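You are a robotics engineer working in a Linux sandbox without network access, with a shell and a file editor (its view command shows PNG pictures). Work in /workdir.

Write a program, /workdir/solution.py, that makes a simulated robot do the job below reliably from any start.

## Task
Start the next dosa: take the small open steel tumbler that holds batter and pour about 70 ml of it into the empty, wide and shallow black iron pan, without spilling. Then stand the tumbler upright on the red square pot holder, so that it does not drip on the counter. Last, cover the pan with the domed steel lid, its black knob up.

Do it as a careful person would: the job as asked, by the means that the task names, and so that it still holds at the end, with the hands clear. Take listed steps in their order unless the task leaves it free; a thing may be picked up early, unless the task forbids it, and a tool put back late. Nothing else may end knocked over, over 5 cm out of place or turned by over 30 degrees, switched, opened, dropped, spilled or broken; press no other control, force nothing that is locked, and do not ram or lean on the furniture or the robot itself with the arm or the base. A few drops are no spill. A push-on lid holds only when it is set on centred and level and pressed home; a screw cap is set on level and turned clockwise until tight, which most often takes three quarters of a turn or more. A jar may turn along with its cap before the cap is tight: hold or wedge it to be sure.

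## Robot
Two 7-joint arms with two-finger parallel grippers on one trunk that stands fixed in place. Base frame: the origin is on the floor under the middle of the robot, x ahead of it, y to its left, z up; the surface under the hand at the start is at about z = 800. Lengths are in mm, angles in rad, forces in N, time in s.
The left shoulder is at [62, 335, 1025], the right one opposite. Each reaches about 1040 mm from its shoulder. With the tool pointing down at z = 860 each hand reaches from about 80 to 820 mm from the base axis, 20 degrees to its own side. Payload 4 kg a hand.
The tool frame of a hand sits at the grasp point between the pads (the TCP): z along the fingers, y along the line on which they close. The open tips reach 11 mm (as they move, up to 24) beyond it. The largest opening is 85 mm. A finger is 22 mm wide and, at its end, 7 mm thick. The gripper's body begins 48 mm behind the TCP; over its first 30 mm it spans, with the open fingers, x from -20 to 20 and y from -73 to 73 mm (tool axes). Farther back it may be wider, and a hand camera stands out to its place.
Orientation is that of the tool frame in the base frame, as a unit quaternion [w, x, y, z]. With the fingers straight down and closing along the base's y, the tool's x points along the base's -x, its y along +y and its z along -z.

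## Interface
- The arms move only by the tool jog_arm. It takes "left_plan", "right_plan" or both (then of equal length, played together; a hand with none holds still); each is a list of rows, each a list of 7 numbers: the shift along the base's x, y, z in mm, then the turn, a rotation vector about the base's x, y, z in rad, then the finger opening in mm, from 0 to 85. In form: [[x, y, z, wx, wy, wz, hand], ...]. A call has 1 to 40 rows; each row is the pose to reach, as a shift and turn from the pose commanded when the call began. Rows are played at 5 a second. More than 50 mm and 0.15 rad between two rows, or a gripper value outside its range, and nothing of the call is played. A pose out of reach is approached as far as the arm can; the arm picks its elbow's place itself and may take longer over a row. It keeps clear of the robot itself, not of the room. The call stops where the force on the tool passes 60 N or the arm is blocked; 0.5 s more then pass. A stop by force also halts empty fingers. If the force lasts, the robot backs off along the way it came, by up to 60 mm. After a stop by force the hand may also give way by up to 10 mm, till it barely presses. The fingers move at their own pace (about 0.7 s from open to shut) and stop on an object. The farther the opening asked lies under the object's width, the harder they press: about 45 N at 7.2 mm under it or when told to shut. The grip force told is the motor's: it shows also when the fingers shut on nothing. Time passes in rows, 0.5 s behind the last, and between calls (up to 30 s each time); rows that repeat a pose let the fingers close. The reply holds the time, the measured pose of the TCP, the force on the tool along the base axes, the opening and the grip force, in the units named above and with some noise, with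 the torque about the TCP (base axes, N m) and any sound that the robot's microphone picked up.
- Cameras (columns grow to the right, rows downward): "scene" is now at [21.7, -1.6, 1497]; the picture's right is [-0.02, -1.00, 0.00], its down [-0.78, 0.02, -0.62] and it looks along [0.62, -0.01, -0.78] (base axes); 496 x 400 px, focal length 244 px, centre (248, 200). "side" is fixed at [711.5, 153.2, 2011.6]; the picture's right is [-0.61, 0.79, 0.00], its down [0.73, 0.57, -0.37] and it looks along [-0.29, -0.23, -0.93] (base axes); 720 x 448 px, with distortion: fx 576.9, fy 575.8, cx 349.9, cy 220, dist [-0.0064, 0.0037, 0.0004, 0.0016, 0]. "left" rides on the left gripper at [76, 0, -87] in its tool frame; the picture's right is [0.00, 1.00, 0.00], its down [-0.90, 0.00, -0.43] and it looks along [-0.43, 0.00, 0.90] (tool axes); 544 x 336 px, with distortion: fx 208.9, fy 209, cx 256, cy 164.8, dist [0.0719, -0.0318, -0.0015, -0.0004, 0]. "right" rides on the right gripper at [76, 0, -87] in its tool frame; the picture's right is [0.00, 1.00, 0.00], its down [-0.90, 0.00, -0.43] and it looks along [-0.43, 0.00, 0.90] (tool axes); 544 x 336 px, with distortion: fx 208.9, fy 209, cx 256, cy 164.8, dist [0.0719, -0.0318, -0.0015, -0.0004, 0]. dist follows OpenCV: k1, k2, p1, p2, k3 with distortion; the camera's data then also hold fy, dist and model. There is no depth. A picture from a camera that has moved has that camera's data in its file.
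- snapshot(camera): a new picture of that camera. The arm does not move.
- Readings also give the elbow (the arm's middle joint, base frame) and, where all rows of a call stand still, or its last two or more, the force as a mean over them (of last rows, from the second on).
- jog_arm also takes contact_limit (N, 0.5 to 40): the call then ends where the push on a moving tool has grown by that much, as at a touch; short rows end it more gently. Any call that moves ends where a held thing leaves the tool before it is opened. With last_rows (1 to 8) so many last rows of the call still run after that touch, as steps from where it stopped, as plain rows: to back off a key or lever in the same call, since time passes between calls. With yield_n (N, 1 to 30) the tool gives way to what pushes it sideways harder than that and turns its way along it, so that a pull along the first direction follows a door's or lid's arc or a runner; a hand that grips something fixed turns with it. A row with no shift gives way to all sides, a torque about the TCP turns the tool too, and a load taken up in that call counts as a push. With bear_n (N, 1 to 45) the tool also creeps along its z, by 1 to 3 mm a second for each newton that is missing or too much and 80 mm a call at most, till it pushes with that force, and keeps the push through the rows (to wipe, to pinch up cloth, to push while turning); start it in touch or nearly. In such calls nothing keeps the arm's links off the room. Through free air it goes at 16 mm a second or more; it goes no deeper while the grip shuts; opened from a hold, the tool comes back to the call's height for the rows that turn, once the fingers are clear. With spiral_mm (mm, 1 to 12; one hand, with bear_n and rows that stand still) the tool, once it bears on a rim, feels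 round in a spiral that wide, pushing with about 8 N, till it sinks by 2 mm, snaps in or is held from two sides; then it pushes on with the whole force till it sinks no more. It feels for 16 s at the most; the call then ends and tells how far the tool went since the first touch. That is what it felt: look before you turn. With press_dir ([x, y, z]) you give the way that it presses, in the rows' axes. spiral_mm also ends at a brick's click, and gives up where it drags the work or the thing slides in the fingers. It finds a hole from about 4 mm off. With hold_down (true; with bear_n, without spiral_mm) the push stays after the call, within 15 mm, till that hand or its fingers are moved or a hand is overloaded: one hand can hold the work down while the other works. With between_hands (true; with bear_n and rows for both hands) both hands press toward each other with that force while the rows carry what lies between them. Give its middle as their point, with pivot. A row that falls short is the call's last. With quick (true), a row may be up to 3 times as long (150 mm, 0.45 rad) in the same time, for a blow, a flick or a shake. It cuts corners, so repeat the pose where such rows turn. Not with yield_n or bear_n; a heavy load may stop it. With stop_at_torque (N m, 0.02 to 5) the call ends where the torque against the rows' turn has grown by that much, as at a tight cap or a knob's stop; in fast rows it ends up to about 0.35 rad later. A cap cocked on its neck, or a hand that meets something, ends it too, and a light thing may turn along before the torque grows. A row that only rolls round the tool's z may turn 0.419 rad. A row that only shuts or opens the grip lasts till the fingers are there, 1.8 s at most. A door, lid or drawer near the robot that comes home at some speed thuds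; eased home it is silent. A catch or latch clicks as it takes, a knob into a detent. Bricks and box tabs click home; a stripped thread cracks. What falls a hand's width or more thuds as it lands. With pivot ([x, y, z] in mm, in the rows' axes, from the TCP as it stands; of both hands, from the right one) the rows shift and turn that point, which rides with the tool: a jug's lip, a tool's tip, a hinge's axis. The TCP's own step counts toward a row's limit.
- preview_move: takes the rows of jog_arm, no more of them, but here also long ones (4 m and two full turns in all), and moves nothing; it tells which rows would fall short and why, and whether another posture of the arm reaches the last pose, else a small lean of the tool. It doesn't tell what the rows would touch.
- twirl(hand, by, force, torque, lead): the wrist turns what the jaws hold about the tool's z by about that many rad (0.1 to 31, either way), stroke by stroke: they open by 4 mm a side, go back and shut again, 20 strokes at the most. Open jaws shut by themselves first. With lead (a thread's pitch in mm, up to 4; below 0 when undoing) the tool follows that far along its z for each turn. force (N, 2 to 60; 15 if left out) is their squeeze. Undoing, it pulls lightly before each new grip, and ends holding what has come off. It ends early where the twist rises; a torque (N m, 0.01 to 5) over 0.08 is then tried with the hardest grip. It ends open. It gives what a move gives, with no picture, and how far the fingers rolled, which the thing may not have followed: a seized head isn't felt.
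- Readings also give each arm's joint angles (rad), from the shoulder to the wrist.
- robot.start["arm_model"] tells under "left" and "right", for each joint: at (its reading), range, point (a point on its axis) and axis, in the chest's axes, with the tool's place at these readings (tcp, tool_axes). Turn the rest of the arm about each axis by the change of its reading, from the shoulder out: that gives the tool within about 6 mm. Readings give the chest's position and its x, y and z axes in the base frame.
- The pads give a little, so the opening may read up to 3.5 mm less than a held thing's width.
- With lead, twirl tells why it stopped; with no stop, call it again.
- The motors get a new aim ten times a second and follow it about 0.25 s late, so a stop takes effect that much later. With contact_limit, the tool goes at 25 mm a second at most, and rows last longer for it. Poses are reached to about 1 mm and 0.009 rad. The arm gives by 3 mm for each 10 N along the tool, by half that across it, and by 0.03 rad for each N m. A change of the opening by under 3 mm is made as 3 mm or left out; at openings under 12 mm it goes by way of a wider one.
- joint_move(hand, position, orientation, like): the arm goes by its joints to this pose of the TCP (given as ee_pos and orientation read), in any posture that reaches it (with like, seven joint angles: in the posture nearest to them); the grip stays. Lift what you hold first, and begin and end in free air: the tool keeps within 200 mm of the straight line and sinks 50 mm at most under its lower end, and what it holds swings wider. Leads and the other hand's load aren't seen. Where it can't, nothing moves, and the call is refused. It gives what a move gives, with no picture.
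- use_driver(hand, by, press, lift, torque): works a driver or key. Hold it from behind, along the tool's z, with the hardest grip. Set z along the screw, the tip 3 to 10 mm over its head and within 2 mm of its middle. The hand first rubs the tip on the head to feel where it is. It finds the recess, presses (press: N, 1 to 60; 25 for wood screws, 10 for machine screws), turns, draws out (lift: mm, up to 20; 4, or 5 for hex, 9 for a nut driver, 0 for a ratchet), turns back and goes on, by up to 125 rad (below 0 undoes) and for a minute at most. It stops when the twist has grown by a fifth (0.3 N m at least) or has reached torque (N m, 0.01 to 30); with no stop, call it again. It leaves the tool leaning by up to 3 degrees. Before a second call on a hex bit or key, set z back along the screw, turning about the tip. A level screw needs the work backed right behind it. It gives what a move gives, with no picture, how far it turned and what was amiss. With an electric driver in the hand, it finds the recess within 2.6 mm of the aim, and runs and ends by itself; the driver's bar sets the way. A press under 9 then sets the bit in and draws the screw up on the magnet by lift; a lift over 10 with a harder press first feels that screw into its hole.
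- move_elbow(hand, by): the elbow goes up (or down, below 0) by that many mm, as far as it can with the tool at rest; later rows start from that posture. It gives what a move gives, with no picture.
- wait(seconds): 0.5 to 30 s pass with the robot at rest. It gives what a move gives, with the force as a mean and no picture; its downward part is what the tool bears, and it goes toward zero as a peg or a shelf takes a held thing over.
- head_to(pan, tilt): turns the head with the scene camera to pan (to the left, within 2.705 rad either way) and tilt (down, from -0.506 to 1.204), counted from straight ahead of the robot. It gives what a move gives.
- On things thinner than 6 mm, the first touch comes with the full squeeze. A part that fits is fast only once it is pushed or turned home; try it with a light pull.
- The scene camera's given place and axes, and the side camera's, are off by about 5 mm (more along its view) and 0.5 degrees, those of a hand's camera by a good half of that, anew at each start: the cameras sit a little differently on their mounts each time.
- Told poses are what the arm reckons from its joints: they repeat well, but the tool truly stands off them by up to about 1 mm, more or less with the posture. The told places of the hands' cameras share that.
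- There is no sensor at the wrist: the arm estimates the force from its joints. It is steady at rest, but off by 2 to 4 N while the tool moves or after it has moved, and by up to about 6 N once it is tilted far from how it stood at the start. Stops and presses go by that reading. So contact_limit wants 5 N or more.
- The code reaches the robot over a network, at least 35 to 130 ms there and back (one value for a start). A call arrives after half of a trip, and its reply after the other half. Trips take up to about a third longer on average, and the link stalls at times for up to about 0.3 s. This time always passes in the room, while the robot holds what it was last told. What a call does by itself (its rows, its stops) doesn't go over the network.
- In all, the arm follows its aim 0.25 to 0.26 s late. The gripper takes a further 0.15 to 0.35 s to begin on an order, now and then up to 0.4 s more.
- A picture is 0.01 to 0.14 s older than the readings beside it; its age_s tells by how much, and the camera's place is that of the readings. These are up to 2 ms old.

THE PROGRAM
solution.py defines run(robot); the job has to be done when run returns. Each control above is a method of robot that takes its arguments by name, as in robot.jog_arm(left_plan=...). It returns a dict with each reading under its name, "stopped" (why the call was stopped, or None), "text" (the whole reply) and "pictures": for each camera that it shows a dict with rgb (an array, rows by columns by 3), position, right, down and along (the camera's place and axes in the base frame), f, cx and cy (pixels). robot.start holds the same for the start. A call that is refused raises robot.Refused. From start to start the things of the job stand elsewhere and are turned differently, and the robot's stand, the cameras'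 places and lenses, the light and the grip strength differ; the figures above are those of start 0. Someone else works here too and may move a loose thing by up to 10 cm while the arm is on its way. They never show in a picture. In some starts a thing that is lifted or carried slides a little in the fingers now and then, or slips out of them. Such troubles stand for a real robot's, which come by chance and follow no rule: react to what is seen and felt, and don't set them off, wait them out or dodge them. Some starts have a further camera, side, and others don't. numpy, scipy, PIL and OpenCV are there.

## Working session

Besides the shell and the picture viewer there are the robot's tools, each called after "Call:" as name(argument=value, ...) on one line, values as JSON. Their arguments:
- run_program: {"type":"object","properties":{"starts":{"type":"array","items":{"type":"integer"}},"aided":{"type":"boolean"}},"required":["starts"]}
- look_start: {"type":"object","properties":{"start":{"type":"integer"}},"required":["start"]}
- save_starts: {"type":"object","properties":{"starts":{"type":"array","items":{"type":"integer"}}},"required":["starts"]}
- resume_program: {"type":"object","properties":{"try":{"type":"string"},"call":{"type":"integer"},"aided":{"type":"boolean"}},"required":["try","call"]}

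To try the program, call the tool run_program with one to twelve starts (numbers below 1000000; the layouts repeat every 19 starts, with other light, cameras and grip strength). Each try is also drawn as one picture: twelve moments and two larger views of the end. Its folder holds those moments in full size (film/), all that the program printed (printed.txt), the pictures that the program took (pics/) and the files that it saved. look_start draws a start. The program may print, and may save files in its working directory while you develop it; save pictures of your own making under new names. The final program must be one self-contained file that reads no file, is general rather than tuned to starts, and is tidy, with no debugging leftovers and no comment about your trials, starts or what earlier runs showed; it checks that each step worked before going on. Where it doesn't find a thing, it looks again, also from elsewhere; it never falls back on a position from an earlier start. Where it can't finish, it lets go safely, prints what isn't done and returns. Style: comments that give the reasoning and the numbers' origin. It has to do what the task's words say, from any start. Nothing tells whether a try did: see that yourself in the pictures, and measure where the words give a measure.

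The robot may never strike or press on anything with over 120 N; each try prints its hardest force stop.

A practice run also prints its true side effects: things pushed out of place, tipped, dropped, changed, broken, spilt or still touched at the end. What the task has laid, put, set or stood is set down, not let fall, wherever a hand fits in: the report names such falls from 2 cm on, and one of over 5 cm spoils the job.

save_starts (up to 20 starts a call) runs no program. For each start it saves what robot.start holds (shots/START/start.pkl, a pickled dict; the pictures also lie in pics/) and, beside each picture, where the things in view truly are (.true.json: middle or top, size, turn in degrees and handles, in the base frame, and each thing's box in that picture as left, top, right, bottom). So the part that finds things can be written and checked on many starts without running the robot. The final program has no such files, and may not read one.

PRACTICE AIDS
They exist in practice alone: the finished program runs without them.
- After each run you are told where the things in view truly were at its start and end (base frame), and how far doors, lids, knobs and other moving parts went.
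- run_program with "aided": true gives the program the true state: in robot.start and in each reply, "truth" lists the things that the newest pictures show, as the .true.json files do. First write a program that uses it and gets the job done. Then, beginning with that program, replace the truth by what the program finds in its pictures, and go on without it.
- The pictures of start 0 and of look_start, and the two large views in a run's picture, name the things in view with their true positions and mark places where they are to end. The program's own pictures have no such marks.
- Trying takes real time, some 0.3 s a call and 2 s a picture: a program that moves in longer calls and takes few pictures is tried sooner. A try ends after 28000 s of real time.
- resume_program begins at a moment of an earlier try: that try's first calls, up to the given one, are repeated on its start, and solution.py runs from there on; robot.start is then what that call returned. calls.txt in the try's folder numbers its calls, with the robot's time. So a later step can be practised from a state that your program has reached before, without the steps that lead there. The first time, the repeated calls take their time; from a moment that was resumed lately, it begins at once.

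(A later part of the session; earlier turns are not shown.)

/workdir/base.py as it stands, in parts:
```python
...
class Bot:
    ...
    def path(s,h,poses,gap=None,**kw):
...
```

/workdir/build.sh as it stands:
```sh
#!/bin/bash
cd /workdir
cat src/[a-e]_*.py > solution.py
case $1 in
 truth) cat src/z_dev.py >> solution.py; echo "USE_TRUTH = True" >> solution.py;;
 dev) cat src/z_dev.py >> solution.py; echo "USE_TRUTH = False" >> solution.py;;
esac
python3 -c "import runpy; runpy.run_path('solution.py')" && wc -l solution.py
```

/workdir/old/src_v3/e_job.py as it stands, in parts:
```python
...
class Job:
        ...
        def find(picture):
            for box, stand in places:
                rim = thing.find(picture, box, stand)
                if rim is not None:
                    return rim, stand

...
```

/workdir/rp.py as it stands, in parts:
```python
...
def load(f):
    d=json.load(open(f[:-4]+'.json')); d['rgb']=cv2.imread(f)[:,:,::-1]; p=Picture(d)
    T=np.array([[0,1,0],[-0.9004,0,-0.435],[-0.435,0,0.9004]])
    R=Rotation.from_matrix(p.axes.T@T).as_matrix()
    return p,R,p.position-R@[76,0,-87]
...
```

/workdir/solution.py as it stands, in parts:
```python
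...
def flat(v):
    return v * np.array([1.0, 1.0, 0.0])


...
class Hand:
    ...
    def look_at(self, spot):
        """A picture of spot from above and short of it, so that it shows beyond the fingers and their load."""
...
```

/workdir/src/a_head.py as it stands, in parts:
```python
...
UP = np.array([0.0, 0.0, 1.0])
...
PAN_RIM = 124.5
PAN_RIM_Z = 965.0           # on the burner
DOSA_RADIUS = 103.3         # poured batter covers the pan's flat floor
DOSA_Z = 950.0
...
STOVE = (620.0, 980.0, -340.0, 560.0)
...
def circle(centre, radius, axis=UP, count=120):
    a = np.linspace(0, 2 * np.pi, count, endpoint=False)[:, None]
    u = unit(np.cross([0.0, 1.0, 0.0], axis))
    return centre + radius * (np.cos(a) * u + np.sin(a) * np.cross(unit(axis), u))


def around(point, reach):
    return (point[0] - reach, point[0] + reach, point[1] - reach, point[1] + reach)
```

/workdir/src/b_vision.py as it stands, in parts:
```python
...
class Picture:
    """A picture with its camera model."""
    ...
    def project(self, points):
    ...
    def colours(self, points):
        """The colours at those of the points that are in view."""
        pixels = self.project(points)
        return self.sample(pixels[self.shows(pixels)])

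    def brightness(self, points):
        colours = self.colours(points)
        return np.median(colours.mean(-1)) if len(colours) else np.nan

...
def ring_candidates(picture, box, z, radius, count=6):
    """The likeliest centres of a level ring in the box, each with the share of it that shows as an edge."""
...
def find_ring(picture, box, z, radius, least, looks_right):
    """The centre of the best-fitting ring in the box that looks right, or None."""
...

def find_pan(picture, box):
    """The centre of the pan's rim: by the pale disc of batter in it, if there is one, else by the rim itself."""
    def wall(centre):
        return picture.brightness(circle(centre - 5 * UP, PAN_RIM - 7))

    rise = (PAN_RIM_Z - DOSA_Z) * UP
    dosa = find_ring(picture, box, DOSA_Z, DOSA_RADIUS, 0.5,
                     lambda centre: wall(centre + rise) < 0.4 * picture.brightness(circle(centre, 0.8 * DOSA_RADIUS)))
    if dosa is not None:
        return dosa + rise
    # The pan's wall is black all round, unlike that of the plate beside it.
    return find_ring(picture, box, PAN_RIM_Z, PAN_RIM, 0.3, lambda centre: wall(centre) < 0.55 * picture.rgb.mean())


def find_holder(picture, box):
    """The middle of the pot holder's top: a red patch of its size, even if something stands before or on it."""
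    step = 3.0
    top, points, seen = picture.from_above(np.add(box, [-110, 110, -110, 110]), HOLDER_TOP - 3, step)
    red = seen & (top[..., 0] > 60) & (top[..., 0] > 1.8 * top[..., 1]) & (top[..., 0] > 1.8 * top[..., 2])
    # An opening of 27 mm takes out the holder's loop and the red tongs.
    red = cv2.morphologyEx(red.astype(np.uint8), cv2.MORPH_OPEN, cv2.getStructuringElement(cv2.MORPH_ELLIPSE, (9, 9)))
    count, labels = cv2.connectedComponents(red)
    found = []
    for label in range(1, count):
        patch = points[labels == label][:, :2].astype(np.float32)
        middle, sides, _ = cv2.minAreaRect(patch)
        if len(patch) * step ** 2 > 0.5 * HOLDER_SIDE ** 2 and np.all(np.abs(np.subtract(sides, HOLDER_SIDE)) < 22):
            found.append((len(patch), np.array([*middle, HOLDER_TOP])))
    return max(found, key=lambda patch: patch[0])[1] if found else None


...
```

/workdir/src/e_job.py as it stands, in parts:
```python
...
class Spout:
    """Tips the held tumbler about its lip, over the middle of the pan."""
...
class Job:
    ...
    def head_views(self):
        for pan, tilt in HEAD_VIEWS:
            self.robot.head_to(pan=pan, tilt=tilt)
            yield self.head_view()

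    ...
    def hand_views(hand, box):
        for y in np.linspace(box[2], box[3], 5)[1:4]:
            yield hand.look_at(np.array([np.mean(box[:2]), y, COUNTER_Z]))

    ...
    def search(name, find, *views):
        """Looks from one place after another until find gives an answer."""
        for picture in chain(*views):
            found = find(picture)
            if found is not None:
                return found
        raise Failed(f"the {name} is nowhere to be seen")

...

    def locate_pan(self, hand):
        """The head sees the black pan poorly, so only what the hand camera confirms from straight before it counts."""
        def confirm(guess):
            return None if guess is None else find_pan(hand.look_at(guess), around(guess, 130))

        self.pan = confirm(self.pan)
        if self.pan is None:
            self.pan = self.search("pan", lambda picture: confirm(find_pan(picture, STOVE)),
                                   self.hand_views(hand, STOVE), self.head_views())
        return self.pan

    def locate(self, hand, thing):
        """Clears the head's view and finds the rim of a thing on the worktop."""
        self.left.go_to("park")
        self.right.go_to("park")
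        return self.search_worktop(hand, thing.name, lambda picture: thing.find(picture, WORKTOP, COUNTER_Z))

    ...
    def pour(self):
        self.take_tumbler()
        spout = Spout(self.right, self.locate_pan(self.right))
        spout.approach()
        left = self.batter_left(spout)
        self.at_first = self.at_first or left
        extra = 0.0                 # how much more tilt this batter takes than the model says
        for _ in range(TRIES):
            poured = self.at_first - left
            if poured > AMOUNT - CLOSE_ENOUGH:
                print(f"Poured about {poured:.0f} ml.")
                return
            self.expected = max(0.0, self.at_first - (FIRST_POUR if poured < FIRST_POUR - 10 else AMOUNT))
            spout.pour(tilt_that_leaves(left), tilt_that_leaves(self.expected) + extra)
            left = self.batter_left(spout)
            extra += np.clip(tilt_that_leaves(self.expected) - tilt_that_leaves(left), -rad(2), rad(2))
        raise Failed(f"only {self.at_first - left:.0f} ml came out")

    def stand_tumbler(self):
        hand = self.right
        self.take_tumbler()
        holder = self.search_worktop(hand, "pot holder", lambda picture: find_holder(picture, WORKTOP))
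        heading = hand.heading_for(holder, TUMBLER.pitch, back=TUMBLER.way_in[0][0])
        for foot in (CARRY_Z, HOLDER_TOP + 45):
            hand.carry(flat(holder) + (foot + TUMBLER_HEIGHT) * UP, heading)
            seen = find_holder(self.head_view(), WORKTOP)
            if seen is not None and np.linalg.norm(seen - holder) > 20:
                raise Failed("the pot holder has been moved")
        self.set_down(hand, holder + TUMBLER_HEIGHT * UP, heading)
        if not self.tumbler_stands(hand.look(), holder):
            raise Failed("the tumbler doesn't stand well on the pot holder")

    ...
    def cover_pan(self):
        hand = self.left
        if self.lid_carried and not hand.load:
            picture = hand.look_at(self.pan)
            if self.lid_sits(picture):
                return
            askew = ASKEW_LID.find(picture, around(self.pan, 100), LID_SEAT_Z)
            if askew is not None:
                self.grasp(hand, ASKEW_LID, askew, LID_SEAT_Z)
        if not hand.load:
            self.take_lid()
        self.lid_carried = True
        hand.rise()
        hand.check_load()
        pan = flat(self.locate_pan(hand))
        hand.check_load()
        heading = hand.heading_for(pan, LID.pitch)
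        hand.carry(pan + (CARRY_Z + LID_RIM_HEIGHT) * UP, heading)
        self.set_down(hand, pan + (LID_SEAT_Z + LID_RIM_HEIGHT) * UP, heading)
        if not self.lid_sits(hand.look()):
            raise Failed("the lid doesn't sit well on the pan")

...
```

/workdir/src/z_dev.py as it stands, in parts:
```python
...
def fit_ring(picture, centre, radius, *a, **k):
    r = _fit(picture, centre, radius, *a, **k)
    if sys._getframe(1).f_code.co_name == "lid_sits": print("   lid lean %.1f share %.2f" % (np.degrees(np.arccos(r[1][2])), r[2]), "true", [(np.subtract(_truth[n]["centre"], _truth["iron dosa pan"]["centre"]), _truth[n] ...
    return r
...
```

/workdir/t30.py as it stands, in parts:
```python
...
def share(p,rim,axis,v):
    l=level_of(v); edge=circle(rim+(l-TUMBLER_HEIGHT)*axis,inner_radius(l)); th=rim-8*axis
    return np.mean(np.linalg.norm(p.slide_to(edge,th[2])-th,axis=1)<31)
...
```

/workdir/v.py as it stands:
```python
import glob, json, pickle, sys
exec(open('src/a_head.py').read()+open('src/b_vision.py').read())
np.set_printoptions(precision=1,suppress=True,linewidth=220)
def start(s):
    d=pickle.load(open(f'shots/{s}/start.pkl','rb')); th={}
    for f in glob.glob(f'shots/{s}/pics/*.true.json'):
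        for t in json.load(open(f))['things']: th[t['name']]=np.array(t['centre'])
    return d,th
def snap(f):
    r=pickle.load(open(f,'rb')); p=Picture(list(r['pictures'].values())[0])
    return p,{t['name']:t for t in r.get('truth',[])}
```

View /workdir/runs/031_start123/film.png

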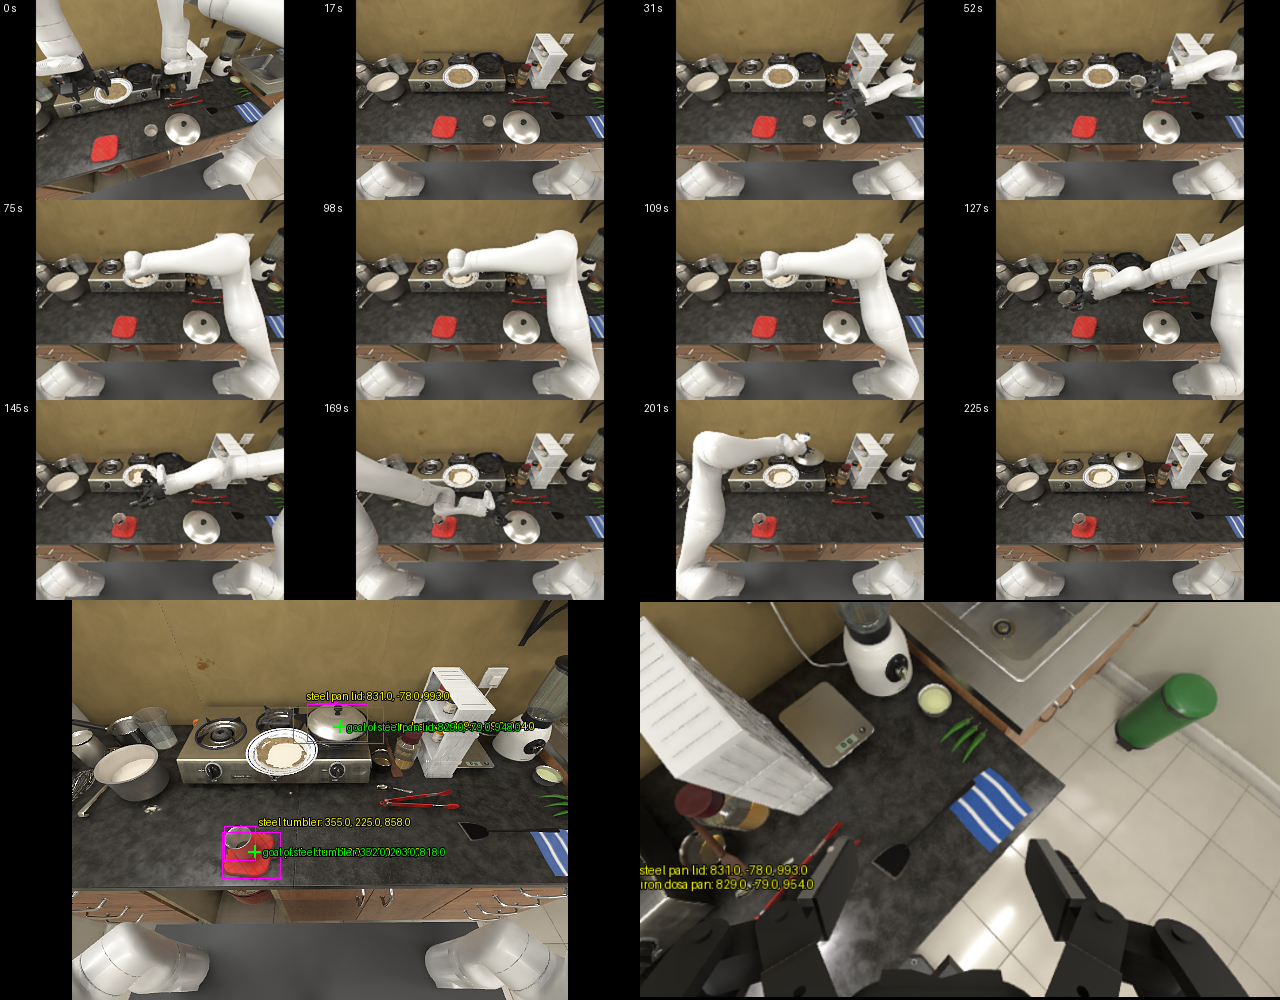

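```bash
cd /workdir; cat > t34.py <<'EOF'
from rp import *
run='runs/031_start123/pics/'
pics=[f for f in sorted(glob.glob(run+'*_right.png'))][1:12]
T=[]
for f in pics[6:8]:
    p,R,P=load(f); im=cv2.resize(cv2.imread(f),None,fx=2,fy=2,interpolation=cv2.INTER_CUBIC)
    print(f,P)
    box=STOVE if not T else around(c,130)
    for nm,z,r,col in (('dosa',DOSA_Z,DOSA_RADIUS,(0,255,0)),('rim',PAN_RIM_Z,PAN_RIM,(0,0,255))):
        for cc,sc in ring_candidates(p,box,z,r):
            ce,_,sh=fit_ring(p,cc,r); top=ce+(PAN_RIM_Z-z)*UP
            print('  ',nm,cc[:2],'score %.2f'%sc,ce,'share %.2f'%sh,'wall %.0f floor %.0f mean %.0f'%(p.brightness(circle(top-5*UP,PAN_RIM-7)),p.brightness(circle(top-15*UP,.8*DOSA_RADIUS)),p.rgb.mean()))
    c=find_pan(p,box); print('  ->',c)
    for q in p.project(circle(c,PAN_RIM)): cv2.circle(im,tuple((2*q).astype(int)),1,(0,0,255),-1)
    for q in p.project(circle(np.array([829,-79,965.]),PAN_RIM)): cv2.circle(im,tuple((2*q).astype(int)),1,(0,255,0),-1)
    T.append(im)
cv2.imwrite('viz/pan123.png',np.vstack(T))
EOF
python3 t34.py
```

```text
runs/031_start123/pics/026_right.png [ 506.4 -205.9 1109.7]
   dosa [675.1  87. ] score 0.61 [672.8  84.8 953.3] share 0.57 wall 85 floor 202 mean 80
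   dosa [819.7 -82.9] score 0.54 [834.4 -77.6 942.2] share 0.81 wall 25 floor 35 mean 80
   dosa [750.8 316.5] score 0.45 [740.5 297.9 956.5] share 0.51 wall 79 floor 122 mean 80
   dosa [716.4 316.5] score 0.38 [717.8 318.7 951.3] share 0.45 wall 68 floor 92 mean 80
   dosa [872.5 -53.1] score 0.37 [871.5 -51.9 949.7] share 0.53 wall 38 floor 31 mean 80
   dosa [792.2 279.8] score 0.34 [799.  299.5 942.1] share 0.42 wall 86 floor 78 mean 80
   rim [824.7 -82.7] score 0.66 [831.7 -78.2 962.2] share 0.72 wall 26 floor 35 mean 80
   rim [680.9  80.5] score 0.52 [688.5 103.8 950.5] share 0.76 wall 167 floor 156 mean 80
   rim [750.  318.5] score 0.32 [744.5 313.8 961.5] share 0.42 wall 74 floor 123 mean 80
   rim [716.8 252.1] score 0.24 [717.5 247.5 967.1] share 0.47 wall 110 floor 90 mean 80
   rim [819.2 478.9] score 0.22 [824.6 497.  958.2] share 0.42 wall 64 floor 71 mean 80
   rim [808.1 279.7] score 0.21 [814.7 286.6 959.3] share 0.46 wall 82 floor 81 mean 80
  -> [671.2  84.3 969.2]
runs/031_start123/pics/029_right.png [ 418.9  -91.7 1110.4]
   dosa [699.6  98.9] score 0.62 [697.1  99.3 951.1] share 0.50 wall 96 floor 148 mean 93
   dosa [660.5 105.8] score 0.61 [663.9 108.3 947.5] share 0.57 wall 155 floor 151 mean 93
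   dosa [770.7 137.9] score 0.16 [775.8 138.2 945.9] share 0.32 wall 83 floor 117 mean 93
   rim [662.9 106.5] score 0.50 [686.3 115.8 946.5] share 1.00 wall 195 floor 139 mean 93
   rim [795.7 208.8] score 0.09 [805.  215.5 959.5] share 0.42 wall 90 floor 84 mean 93
  -> [665.8  93.1 970. ]
```

View /workdir/viz/ends31.png

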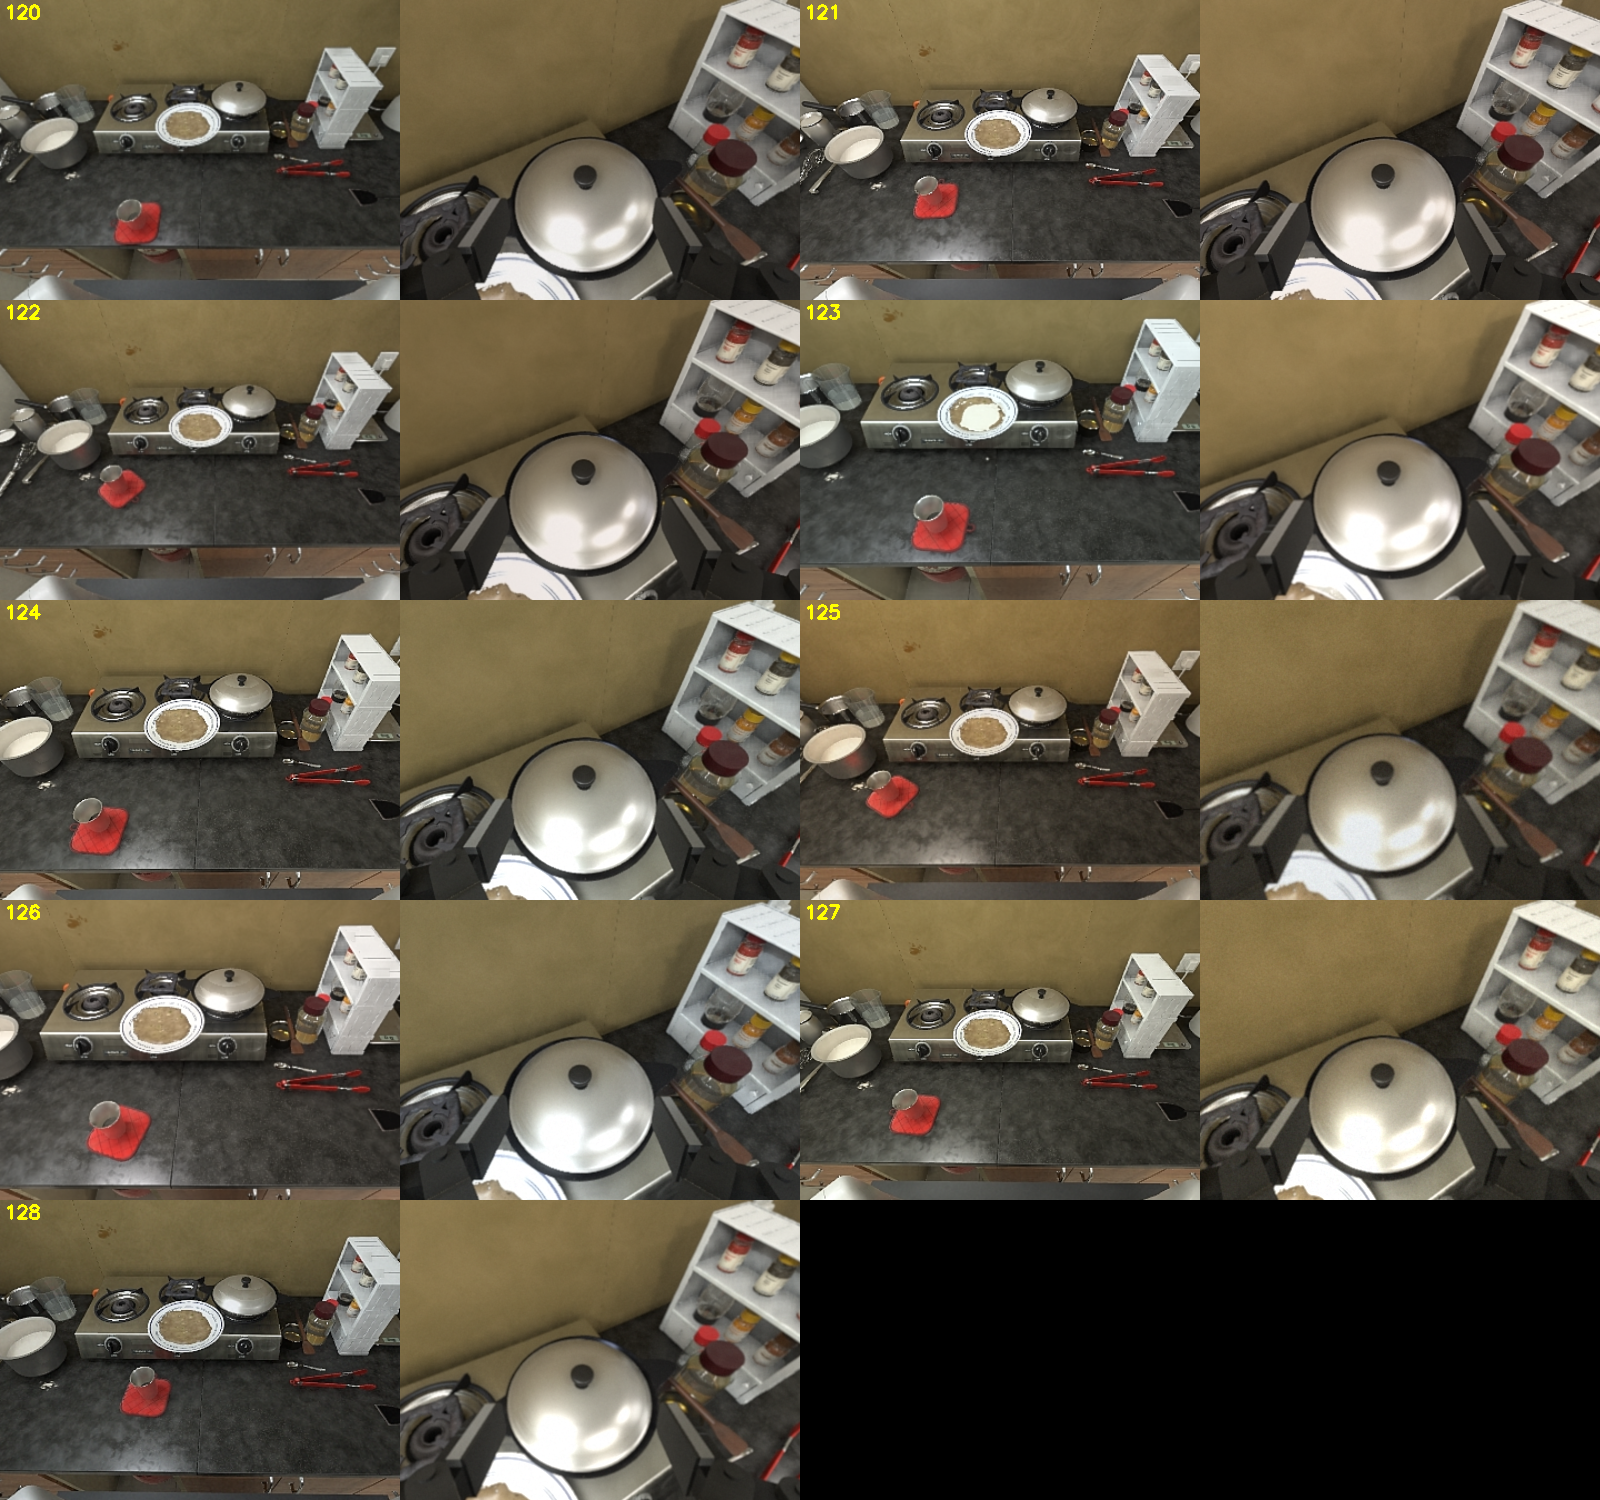

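View /workdir/viz/pan123.png

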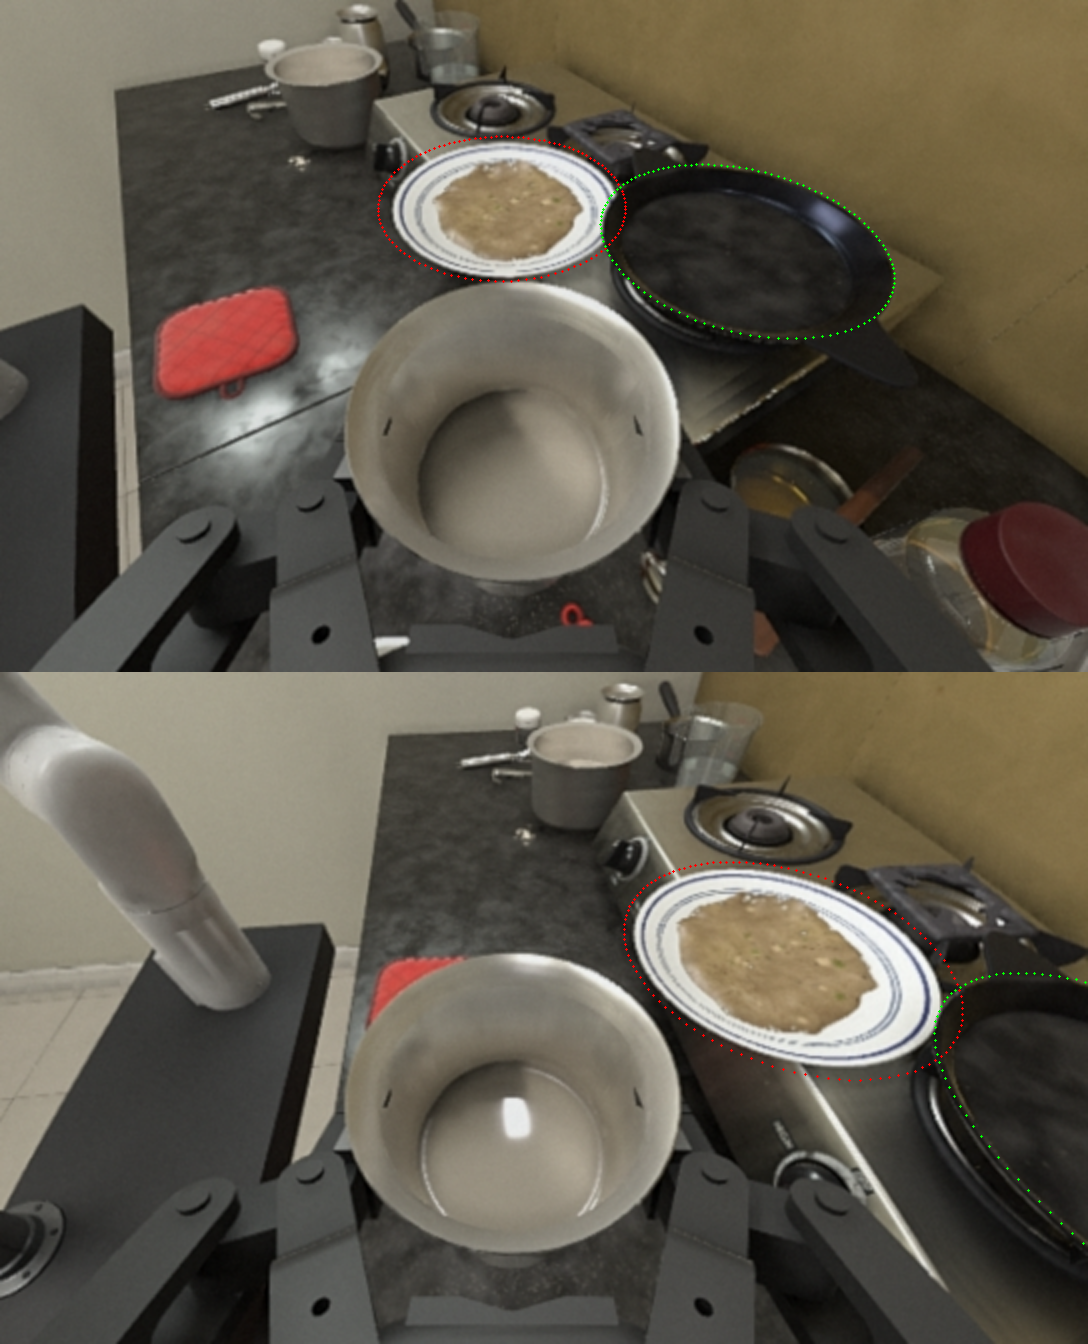

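```bash
cd /workdir; nproc; cat > pans.py <<'EOF'
from rp import *
import re
PANS={0:(779,-79),1:(779,-29),2:(779,-129),3:(829,-79),4:(779,-79),5:(829,-29),6:(829,-79),7:(779,-129),8:(829,-129),9:(829,-79),10:(779,-79),11:(779,-79),12:(779,-29),13:(779,-79),14:(779,-79),15:(779,-79),16:(779,-79),17:(779,-79),18:(779,-29)}
def pic(f):
    d=json.load(open(f[:-4]+'.json')); d['rgb']=cv2.imread(f)[:,:,::-1]; return Picture(d)
def true_pan(f): return np.array([*PANS[int(re.search(r'(?:start|shots/)(\d+)',f).group(1))%19],PAN_RIM_Z])
def pan_pictures():
    """hand pictures from the look-out poses, and head pictures"""
    out=[]
    for run in sorted(glob.glob('runs/0[123]*_start*')):
        for f in sorted(glob.glob(run+'/pics/*.png')):
            if '_side' in f or not __import__('os').path.exists(f[:-4]+'.json'): continue
            if '_scene' in f: out.append(f); continue
            if '/000_' in f: continue
            d=json.load(open(f[:-4]+'.json')); T=np.array([[0,1,0],[-0.9004,0,-0.435],[-0.435,0,0.9004]])
            R=Rotation.from_matrix(np.array([d['right'],d['down'],d['along']]).T@T).as_matrix(); P=np.array(d['position'])-R@[76,0,-87]
            if P[2]>1080 and P[0]>380 and R[2,0]>0.6 and np.linalg.norm((P-true_pan(f))[:2])>200: out.append(f)
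    return out
def feats(f):
    p=pic(f); t=true_pan(f); rows=[]; m=p.rgb.mean()
    for nm,z,r,least in (('dosa',DOSA_Z,DOSA_RADIUS,.5),('rim',PAN_RIM_Z,PAN_RIM,.3)):
        for hz in ((z,z-5,z+5) if p.position[2]-z<6*r else (z,)):
            for cc,sc in ring_candidates(p,STOVE,hz,r):
                if sc<.6*least: continue
                ce,_,sh=fit_ring(p,cc,r)
                if sh<=least or abs(ce[2]-z)>=max(12,.045*np.linalg.norm(ce-p.position)): continue
                top=ce+(PAN_RIM_Z-z)*UP
                w=p.colours(circle(top-5*UP,PAN_RIM-7)).mean(-1)
                fl=p.colours(np.vstack([circle(top-15*UP,k*DOSA_RADIUS) for k in (.2,.4,.6,.8)])).mean(-1)
                if len(w)<5 or len(fl)<5: continue
                rows.append(dict(f=f,kind=nm,c=top,off=np.linalg.norm((top-t)[:2]),share=sh,m=m,nw=len(w),w=np.percentile(w,[25,50,75,90]),fl=np.percentile(fl,[10,25,50,75,90]),
                                 truefloor=p.brightness(circle(t-15*UP,.6*DOSA_RADIUS))))
    return rows
if __name__=='__main__':
    from multiprocessing import Pool
    cv2.setNumThreads(1)
    fs=pan_pictures(); print(len(fs),sum('_scene' in f for f in fs),flush=True)
    with Pool() as P: R=sum(P.map(feats,fs,4),[])
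    pickle.dump((fs,R),open('viz/panfeats.pkl','wb')); print(len(R))
EOF
time OMP_NUM_THREADS=1 OPENBLAS_NUM_THREADS=1 python3 pans.py
```

```text
2
862 582
Still running in the background as job /tmp/bash_jobs.1000/51b5b6206b22 (pid 7708).
```

```bash
cd /workdir; J=/tmp/bash_jobs.1000/51b5b6206b22; cat $J/stdout $J/stderr; ls $J; ls -la viz/panfeats.pkl; pgrep -fa pans.py
```

```text
2
862 582
20996

real	11m40.387s
user	22m31.631s
sys	0m29.:00s
pid
rc
stderr
stdout
waiter
-rw-r--r-- 1 agent agent 7730450 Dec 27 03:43 viz/panfeats.pkl
```

```bash
cd /workdir; cat > t35.py <<'EOF'
import pickle, numpy as np, re, collections
fs,R=pickle.load(open('viz/panfeats.pkl','rb'))
np.set_printoptions(precision=2,suppress=True,linewidth=200)
def cam(f): return re.search(r'_(left|right|scene)',f).group(1)
print(collections.Counter(cam(f) for f in fs))
Q=[0,2,10,50,90,98,100]
def show(name,rows):
    if not rows: print(name,'none'); return
    print(name,len(rows),'in',len({r['f'] for r in rows}),'pictures')
    for k,fn in (('share',lambda r:r['share']),('w50/m',lambda r:r['w'][1]/r['m']),('w75/m',lambda r:r['w'][2]/r['m']),('w50/f50',lambda r:r['w'][1]/r['fl'][2]),('w75/f50',lambda r:r['w'][2]/r['fl'][2]),('f50/m',lambda r:r['fl'][2]/r['m']),('f75/m',lambda r:r['fl'][3]/r['m']),('f25/f75',lambda r:r['fl'][1]/r['fl'][3])):
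        print('   %-8s'%k,np.percentile([fn(r) for r in rows],Q))
for c in ('hand','scene'):
    S=[r for r in R if (cam(r['f'])=='scene')==(c=='scene') and r['nw']>60]
    print('=====',c)
    show('true empty rim',[r for r in S if r['kind']=='rim' and r['off']<12 and r['truefloor']<.8*r['m']])
    show('false rim, dark wall',[r for r in S if r['kind']=='rim' and r['off']>40 and r['w'][1]<.55*r['m']])
    if c=='hand':
        show('true dosa',[r for r in S if r['kind']=='dosa' and r['off']<12 and r['truefloor']>1.2*r['m']])
        show('false dosa, pale',[r for r in S if r['kind']=='dosa' and r['off']>40 and r['w'][1]<.55*r['fl'][2]])
EOF
python3 t35.py
```

```text
Counter({'scene': 582, 'right': 149, 'left': 131})
===== hand
true empty rim 400 in 144 pictures
   share    [0.48 0.54 0.62 0.72 0.78 0.8  0.82]
   w50/m    [0.26 0.27 0.29 0.31 0.34 0.37 0.4 ]
   w75/m    [0.34 0.36 0.39 0.47 0.84 1.41 1.42]
   w50/f50  [0.6  0.61 0.64 0.68 0.74 0.77 0.79]
   w75/f50  [0.77 0.84 0.88 1.02 1.82 2.78 3.05]
   f50/m    [0.41 0.42 0.43 0.45 0.48 0.51 0.53]
   f75/m    [0.45 0.46 0.48 0.5  0.52 0.66 1.43]
   f25/f75  [0.31 0.67 0.77 0.79 0.81 0.82 0.83]
false rim, dark wall 99 in 59 pictures
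   share    [0.32 0.32 0.35 0.43 0.52 0.55 0.56]
   w50/m    [0.3  0.32 0.4  0.48 0.53 0.54 0.55]
   w75/m    [0.35 0.53 0.77 0.9  1.61 1.81 2.02]
   w50/f50  [0.54 0.58 0.85 1.11 1.25 1.27 1.45]
   w75/f50  [0.93 1.19 1.46 2.07 3.65 4.36 4.81]
   f50/m    [0.36 0.37 0.4  0.43 0.47 0.92 0.98]
   f75/m    [0.45 0.45 0.47 0.5  0.59 1.36 1.53]
   f25/f75  [0.38 0.39 0.52 0.73 0.77 0.79 0.79]
true dosa 390 in 130 pictures
   share    [0.67 0.89 0.97 1.   1.   1.   1.  ]
   w50/m    [0.24 0.25 0.26 0.28 0.29 0.35 0.66]
   w75/m    [0.37 0.41 0.43 0.48 0.53 0.56 1.74]
   w50/f50  [0.1  0.11 0.11 0.12 0.13 0.15 0.33]
   w75/f50  [0.16 0.17 0.18 0.21 0.23 0.26 0.87]
   f50/m    [2.   2.09 2.18 2.28 2.37 2.41 2.42]
   f75/m    [2.09 2.12 2.2  2.31 2.39 2.45 2.61]
   f25/f75  [0.42 0.97 0.97 0.98 0.99 0.99 1.  ]
false dosa, pale 2 in 2 pictures
   share    [0.52 0.52 0.52 0.53 0.53 0.53 0.53]
   w50/m    [0.55 0.56 0.58 0.7  0.83 0.85 0.86]
   w75/m    [1.12 1.14 1.23 1.66 2.09 2.17 2.2 ]
   w50/f50  [0.4  0.41 0.42 0.47 0.53 0.54 0.54]
   w75/f50  [0.82 0.83 0.88 1.11 1.33 1.38 1.39]
   f50/m    [1.37 1.37 1.39 1.47 1.56 1.57 1.58]
   f75/m    [1.63 1.63 1.64 1.69 1.74 1.75 1.75]
   f25/f75  [0.76 0.76 0.77 0.81 0.85 0.86 0.86]
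===== scene
true empty rim 428 in 167 pictures
   share    [0.46 0.59 0.63 0.68 0.72 0.74 0.77]
   w50/m    [0.22 0.23 0.25 0.28 0.32 0.34 0.37]
   w75/m    [0.33 0.35 0.37 0.41 0.45 0.48 0.54]
   w50/f50  [0.59 0.6  0.62 0.67 0.74 0.83 0.96]
   w75/f50  [0.86 0.89 0.91 0.97 1.07 1.24 1.52]
   f50/m    [0.33 0.36 0.38 0.42 0.45 0.47 0.47]
   f75/m    [0.39 0.39 0.42 0.47 0.5  0.52 0.52]
   f25/f75  [0.63 0.75 0.76 0.78 0.8  0.81 0.82]
false rim, dark wall 1295 in 377 pictures
   share    [0.32 0.39 0.45 0.53 0.6  0.63 0.7 ]
   w50/m    [0.21 0.29 0.37 0.49 0.54 0.55 0.55]
   w75/m    [0.36 0.42 0.59 1.12 2.03 2.23 2.37]
   w50/f50  [0.11 0.19 0.77 1.21 1.34 1.48 1.65]
   w75/f50  [0.24 0.84 1.22 2.29 4.88 5.45 6.03]
   f50/m    [0.27 0.3  0.34 0.41 0.62 2.04 2.33]
   f75/m    [0.34 0.38 0.42 0.51 0.97 2.09 2.35]
   f25/f75  [0.13 0.17 0.37 0.66 0.74 0.98 1.  ]
```

```bash
cd /workdir; cat > t36.py <<'EOF'
import pickle, numpy as np, re, collections
fs,R=pickle.load(open('viz/panfeats.pkl','rb'))
np.set_printoptions(precision=2,suppress=True,linewidth=200)
by=collections.defaultdict(list)
for r in R: by[r['f']].append(r)
def floor_ring(r): return max([q['share'] for q in by[r['f']] if q['kind']=='dosa' and np.linalg.norm((q['c']-r['c'])[:2])<10],default=0)
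for c in ('hand','scene'):
    S=[r for r in R if ('_scene' in r['f'])==(c=='scene') and r['kind']=='rim']
    for name,t in (('old',lambda r:r['w'][1]<.55*r['m']),
       ('w<.44m',lambda r:r['w'][1]<.44*r['m']),
       ('+w<.87f',lambda r:r['w'][1]<.44*r['m'] and r['w'][1]<.87*r['fl'][2]),
       ('+share.5',lambda r:r['w'][1]<.44*r['m'] and r['w'][1]<.87*r['fl'][2] and r['share']>.5),
       ('+whole',lambda r:r['w'][1]<.44*r['m'] and r['w'][1]<.87*r['fl'][2] and r['share']>.5 and r['nw']>90),
       ('+floor ring',lambda r:r['w'][1]<.44*r['m'] and r['w'][1]<.87*r['fl'][2] and r['share']>.5 and r['nw']>90 and floor_ring(r)>.5)):
        ok=[r for r in S if t(r)]
        tp={r['f'] for r in ok if r['off']<15}; fp=[r for r in ok if r['off']>=25]
        print(c,'%-12s'%name,'true in',len(tp),'false in',len({r['f'] for r in fp}))
        if name in('+whole','+floor ring'):
            print('     ',collections.Counter((round(r['c'][0],-1),round(r['c'][1],-1),'off%d'%round(r['off'],-1)) for r in fp).most_common(8))
    T=[r for r in S if r['off']<12 and r['truefloor']<.8*r['m']]
    print('  floor ring share on the true empty pan',np.percentile([floor_ring(r) for r in T],[0,2,10,50]))
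print([(r['f'][5:],round(r['share'],2),round(r['w'][1]/r['fl'][2],2)) for r in R if r['kind']=='dosa' and '_scene' not in r['f'] and r['off']<12 and r['truefloor']>1.2*r['m'] and (r['share']<.85 or r['w'][1]>.17*r['fl'][2])])
F=[r for r in R if r['kind']=='dosa' and r['off']>25 and r['w'][1]<.3*r['fl'][2]]
print('false discs',len(F),collections.Counter(('scene' in r['f'],round(r['c'][0],-1),round(r['c'][1],-1),round(r['share'],1)) for r in F).most_common(10))
EOF
python3 t36.py
```

```text
hand old          true in 273 false in 71
hand w<.44m       true in 273 false in 33
hand +w<.87f      true in 273 false in 7
hand +share.5     true in 270 false in 3
hand +whole       true in 269 false in 3
      [((np.float64(810.0), np.float64(-100.0), 'off30'), 1), ((np.float64(810.0), np.float64(-160.0), 'off30'), 1), ((np.float64(790.0), np.float64(-120.0), 'off40'), 1)]
hand +floor ring  true in 255 false in 0
      []
  floor ring share on the true empty pan [0.   0.   0.59 0.73]
scene old          true in 272 false in 399
scene w<.44m       true in 264 false in 173
scene +w<.87f      true in 260 false in 117
scene +share.5     true in 258 false in 99
scene +whole       true in 258 false in 99
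      [((np.float64(800.0), np.float64(-70.0), 'off30'), 28), ((np.float64(810.0), np.float64(-70.0), 'off30'), 13), ((np.float64(800.0), np.float64(-80.0), 'off30'), 11), ((np.float64(750.0), np.float64(-70.0), 'off30'), 10), ((np.float64(810.0), np.float64(-20.0), 'off30'), 10), ((np.float64(810.0), np.float64(-80.0), 'off30'), 10), ((np.float64(730.0), np.float64(-70.0), 'off50'), 7), ((np.float64(820.0), np.float64(-30.0), 'off40'), 6)]
scene +floor ring  true in 60 false in 9
      [((np.float64(800.0), np.float64(-70.0), 'off30'), 6), ((np.float64(720.0), np.float64(-20.0), 'off60'), 3), ((np.float64(810.0), np.float64(-20.0), 'off30'), 3), ((np.float64(760.0), np.float64(-70.0), 'off30'), 1)]
  floor ring share on the true empty pan [0. 0. 0. 0.]
[('011_start9/pics/149_right.png', np.float64(0.67), np.float64(0.33)), ('011_start9/pics/149_right.png', np.float64(0.67), np.float64(0.33)), ('011_start9/pics/149_right.png', np.float64(0.67), np.float64(0.33))]
false discs 25 [((True, np.float64(740.0), np.float64(-60.0), np.float64(0.6)), 7), ((True, np.float64(750.0), np.float64(-70.0), np.float64(0.6)), 6), ((True, np.float64(740.0), np.float64(-60.0), np.float64(0.7)), 3), ((True, np.float64(730.0), np.float64(-10.0), np.float64(0.6)), 3), ((True, np.float64(720.0), np.float64(-10.0), np.float64(0.6)), 3), ((True, np.float64(730.0), np.float64(-60.0), np.float64(0.5)), 1), ((True, np.float64(730.0), np.float64(-80.0), np.float64(0.6)), 1), ((True, np.float64(800.0), np.float64(-10.0), np.float64(0.6)), 1)]
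```

```bash
cd /workdir; cp -r src old/src_v6; python3 - <<'EOF'
p='src/b_vision.py'; s=open(p).read()
old=s[s.index('def find_pan(picture, box):'):s.index('def find_holder')]
new='''def pan_shades(picture, rim):
    """How bright the wall and the floor are of a pan that has its rim's centre at rim."""
    floor = rim + (DOSA_Z - PAN_RIM_Z) * UP
    return picture.brightness(circle(rim - 5 * UP, PAN_RIM - 7)), picture.brightness(circle(floor, 0.6 * DOSA_RADIUS))


def find_pan(picture, box):
    """The centre of the pan's rim.

    Its wall has at most 0.4 of the picture's brightness and 0.8 of its own floor's. The plate and the
    burners make rings too, but have no such dark wall.
    """
    def looks_right(rim):
        wall, floor = pan_shades(picture, rim)
        return wall < 0.46 * picture.rgb.mean() and wall < 0.87 * floor
    return find_ring(picture, box, PAN_RIM_Z, PAN_RIM, 0.45, looks_right)


def find_filled_pan(picture, box):
    """The same, and more exactly, by the disc of batter in it.

    The batter is 8 times as bright as the wall round it; the white plate is only 2.5 times as bright as the stove.
    """
    def looks_right(dosa):
        wall, floor = pan_shades(picture, dosa + rise)
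        return floor > 4 * wall

    rise = (PAN_RIM_Z - DOSA_Z) * UP
    dosa = find_ring(picture, box, DOSA_Z, DOSA_RADIUS, 0.65, looks_right)
    return None if dosa is None else dosa + rise


'''
s=s.replace(old,new); open(p,'w').write(s)
p='src/e_job.py'; s=open(p).read()
old=s[s.index('    def locate_pan(self, hand):'):s.index('    def locate(self, hand, thing):')]
new='''    def locate_pan(self, hand, find):
        """The head sees the black pan poorly, so only what the hand camera confirms from straight before it counts."""
        def confirm(guess):
            return None if guess is None else find(hand.look_at(guess), around(guess, 130))

        seen = confirm(self.pan)
        if seen is None:
            seen = self.search("pan", lambda picture: confirm(find(picture, STOVE)),
                               self.hand_views(hand, STOVE), self.head_views())
        self.pan = seen
        return seen

'''
s=s.replace(old,new)
s=s.replace('Spout(self.right, self.locate_pan(self.right))','Spout(self.right, self.locate_pan(self.right, find_pan))')
s=s.replace('flat(self.locate_pan(hand))','flat(self.locate_pan(hand, find_filled_pan))')
s=s.replace('''                print(f"Poured about {poured:.0f} ml.")
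''','''                self.check_batter_in_pan()
                print(f"Poured about {poured:.0f} ml.")
''')
s=s.replace('''    def stand_tumbler(self):
''','''    def check_batter_in_pan(self):
        """The level tells only that batter has left the tumbler, not where it went."""
        self.search("poured batter", lambda picture: find_filled_pan(picture, around(self.pan, 130)),
                    [self.right.look_at(self.pan)], self.hand_views(self.right, STOVE), self.head_views())

    def stand_tumbler(self):
''')
open(p,'w').write(s)
EOF
./build.sh; awk 'length>120' solution.py; grep -n "locate_pan\|find_pan\|find_filled_pan" solution.py
cat > t37.py <<'EOF'
from pans import *
def one(f):
    p=pic(f); t=true_pan(f); filled=p.brightness(circle(t-15*UP,.6*DOSA_RADIUS))>1.2*p.rgb.mean()
    a,b=find_pan(p,STOVE),find_filled_pan(p,STOVE)
    away=(620,980,t[1]+110,560)     # the rest of the stove: nothing may be found there
    e=lambda c: None if c is None else float(np.linalg.norm((c-t)[:2]))
    return f,filled,e(a),e(b),e(find_pan(p,away))
if __name__=='__main__':
    from multiprocessing import Pool
    cv2.setNumThreads(1)
    fs=[f for f in pickle.load(open('viz/panfeats.pkl','rb'))[0] if '_scene' not in f]
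    with Pool() as P: R=P.map(one,fs,4)
    pickle.dump(R,open('viz/panres.pkl','wb'))
    for filled in (False,True):
        S=[r for r in R if r[1]==filled]; print('filled' if filled else 'empty',len(S))
        for k,n in ((2,'rim'),(3,'disc'),(4,'rim away from pan')):
            v=[r[k] for r in S if r[k] is not None]
            print('  ',n,'found',len(v),np.percentile(v,[50,90,100]) if v else '', [(r[0][5:],round(r[k])) for r in S if r[k] is not None and r[k]>14][:8])
        print('   missed',[r[0][5:] for r in S if r[3 if filled else 2] is None])
EOF
time OMP_NUM_THREADS=1 OPENBLAS_NUM_THREADS=1 timeout 560 python3 t37.py
```

```text
1044 solution.py
269:def find_pan(picture, box):
281:def find_filled_pan(picture, box):
777:    def locate_pan(self, hand, find):
904:        spout = Spout(self.right, self.locate_pan(self.right, find_pan))
923:        self.search("poured batter", lambda picture: find_filled_pan(picture, around(self.pan, 130)),
984:        pan = flat(self.locate_pan(hand, find_filled_pan))
empty 150
   rim found 145 [ 3.8  6.1 17.7] [('031_start123/pics/126_left.png', 18), ('031_start127/pics/027_right.png', 14)]
   disc found 0  []
   rim away from pan found 0  []
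   missed ['018_start31/pics/029_right.png', '025_start100/pics/024_right.png', '030_start119/pics/024_right.png', '031_start123/pics/029_right.png', '031_start126/pics/029_right.png']
filled 130
   rim found 129 [ 8.9 15.8 20. ] [('013_start9/pics/123_left.png', 15), ('014_start14/pics/124_left.png', 19), ('015_start14/pics/122_left.png', 20), ('015_start18/pics/156_left.png', 16), ('017_start14/pics/125_left.png', 19), ('017_start23/pics/166_left.png', 15), ('017_start24/pics/126_left.png', 16), ('017_start24/pics/127_left.png', 15)]
   disc found 129 [3.8 5.6 7.8] []
   rim away from pan found 0  []
   missed ['011_start9/pics/149_right.png']
real	2m29.215s
user	4m50.915s
sys	0m3.994s
```

```bash
cd /workdir; cat > t38.py <<'EOF'
from pans import *
T=[]
for f in ['018_start31/pics/029_right.png','025_start100/pics/024_right.png','030_start119/pics/024_right.png','031_start126/pics/029_right.png','031_start127/pics/027_right.png','011_start9/pics/149_right.png']:
    f='runs/'+f; p=pic(f); t=true_pan(f); im=cv2.imread(f)
    for q in p.project(circle(t,PAN_RIM,count=40)): cv2.circle(im,tuple(q.astype(int)),1,(0,255,0),-1)
    cv2.putText(im,f[5:],(4,14),0,.45,(0,255,255),1); T.append(im)
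    print(f)
    for hz in (965,960,970):
      for cc,sc in ring_candidates(p,around(t,30),hz,PAN_RIM):
        ce,_,sh=fit_ring(p,cc,PAN_RIM); w,fl=pan_shades(p,ce); print('   score %.2f share %.2f'%(sc,sh),ce-t,'w/m %.2f w/f %.2f'%(w/p.rgb.mean(),w/fl))
cv2.imwrite('viz/missed.png',np.vstack([np.hstack(T[i:i+3]) for i in (0,3)]))
EOF
python3 t38.py
```

```text
runs/018_start31/pics/029_right.png
   score 0.31 share 0.33 [ 1.4 -6.5  2.3] w/m 0.23 w/f 0.66
   score 0.31 share 0.26 [ 8.4 -2.3 -2.7] w/m 0.23 w/f 0.67
   score 0.30 share 0.33 [ 0.8 -6.8  2.8] w/m 0.23 w/f 0.67
runs/025_start100/pics/024_right.png
runs/030_start119/pics/024_right.png
runs/031_start126/pics/029_right.png
   score 0.30 share 0.30 [ 16.9   4.6 -15.4] w/m 0.28 w/f 0.79
   score 0.31 share 0.30 [ 16.8   4.6 -15.3] w/m 0.28 w/f 0.79
   score 0.28 share 0.30 [ 16.9   4.6 -15.4] w/m 0.28 w/f 0.79
runs/031_start127/pics/027_right.png
   score 0.68 share 0.68 [ 2.  -3.5  3.2] w/m 0.31 w/f 0.69
   score 0.67 share 0.71 [14.4  0.8 -3.2] w/m 0.29 w/f 0.64
   score 0.61 share 0.68 [ 1.9 -3.5  3.2] w/m 0.31 w/f 0.69
runs/011_start9/pics/149_right.png
   score 0.26 share 0.47 [ 6.8  0.9 -4.6] w/m 1.03 w/f 0.53
   score 0.28 share 0.47 [ 7.3  0.7 -4.8] w/m 1.04 w/f 0.53
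   score 0.24 share 0.38 [-7.1  9.3  3.8] w/m 0.95 w/f 0.50
```

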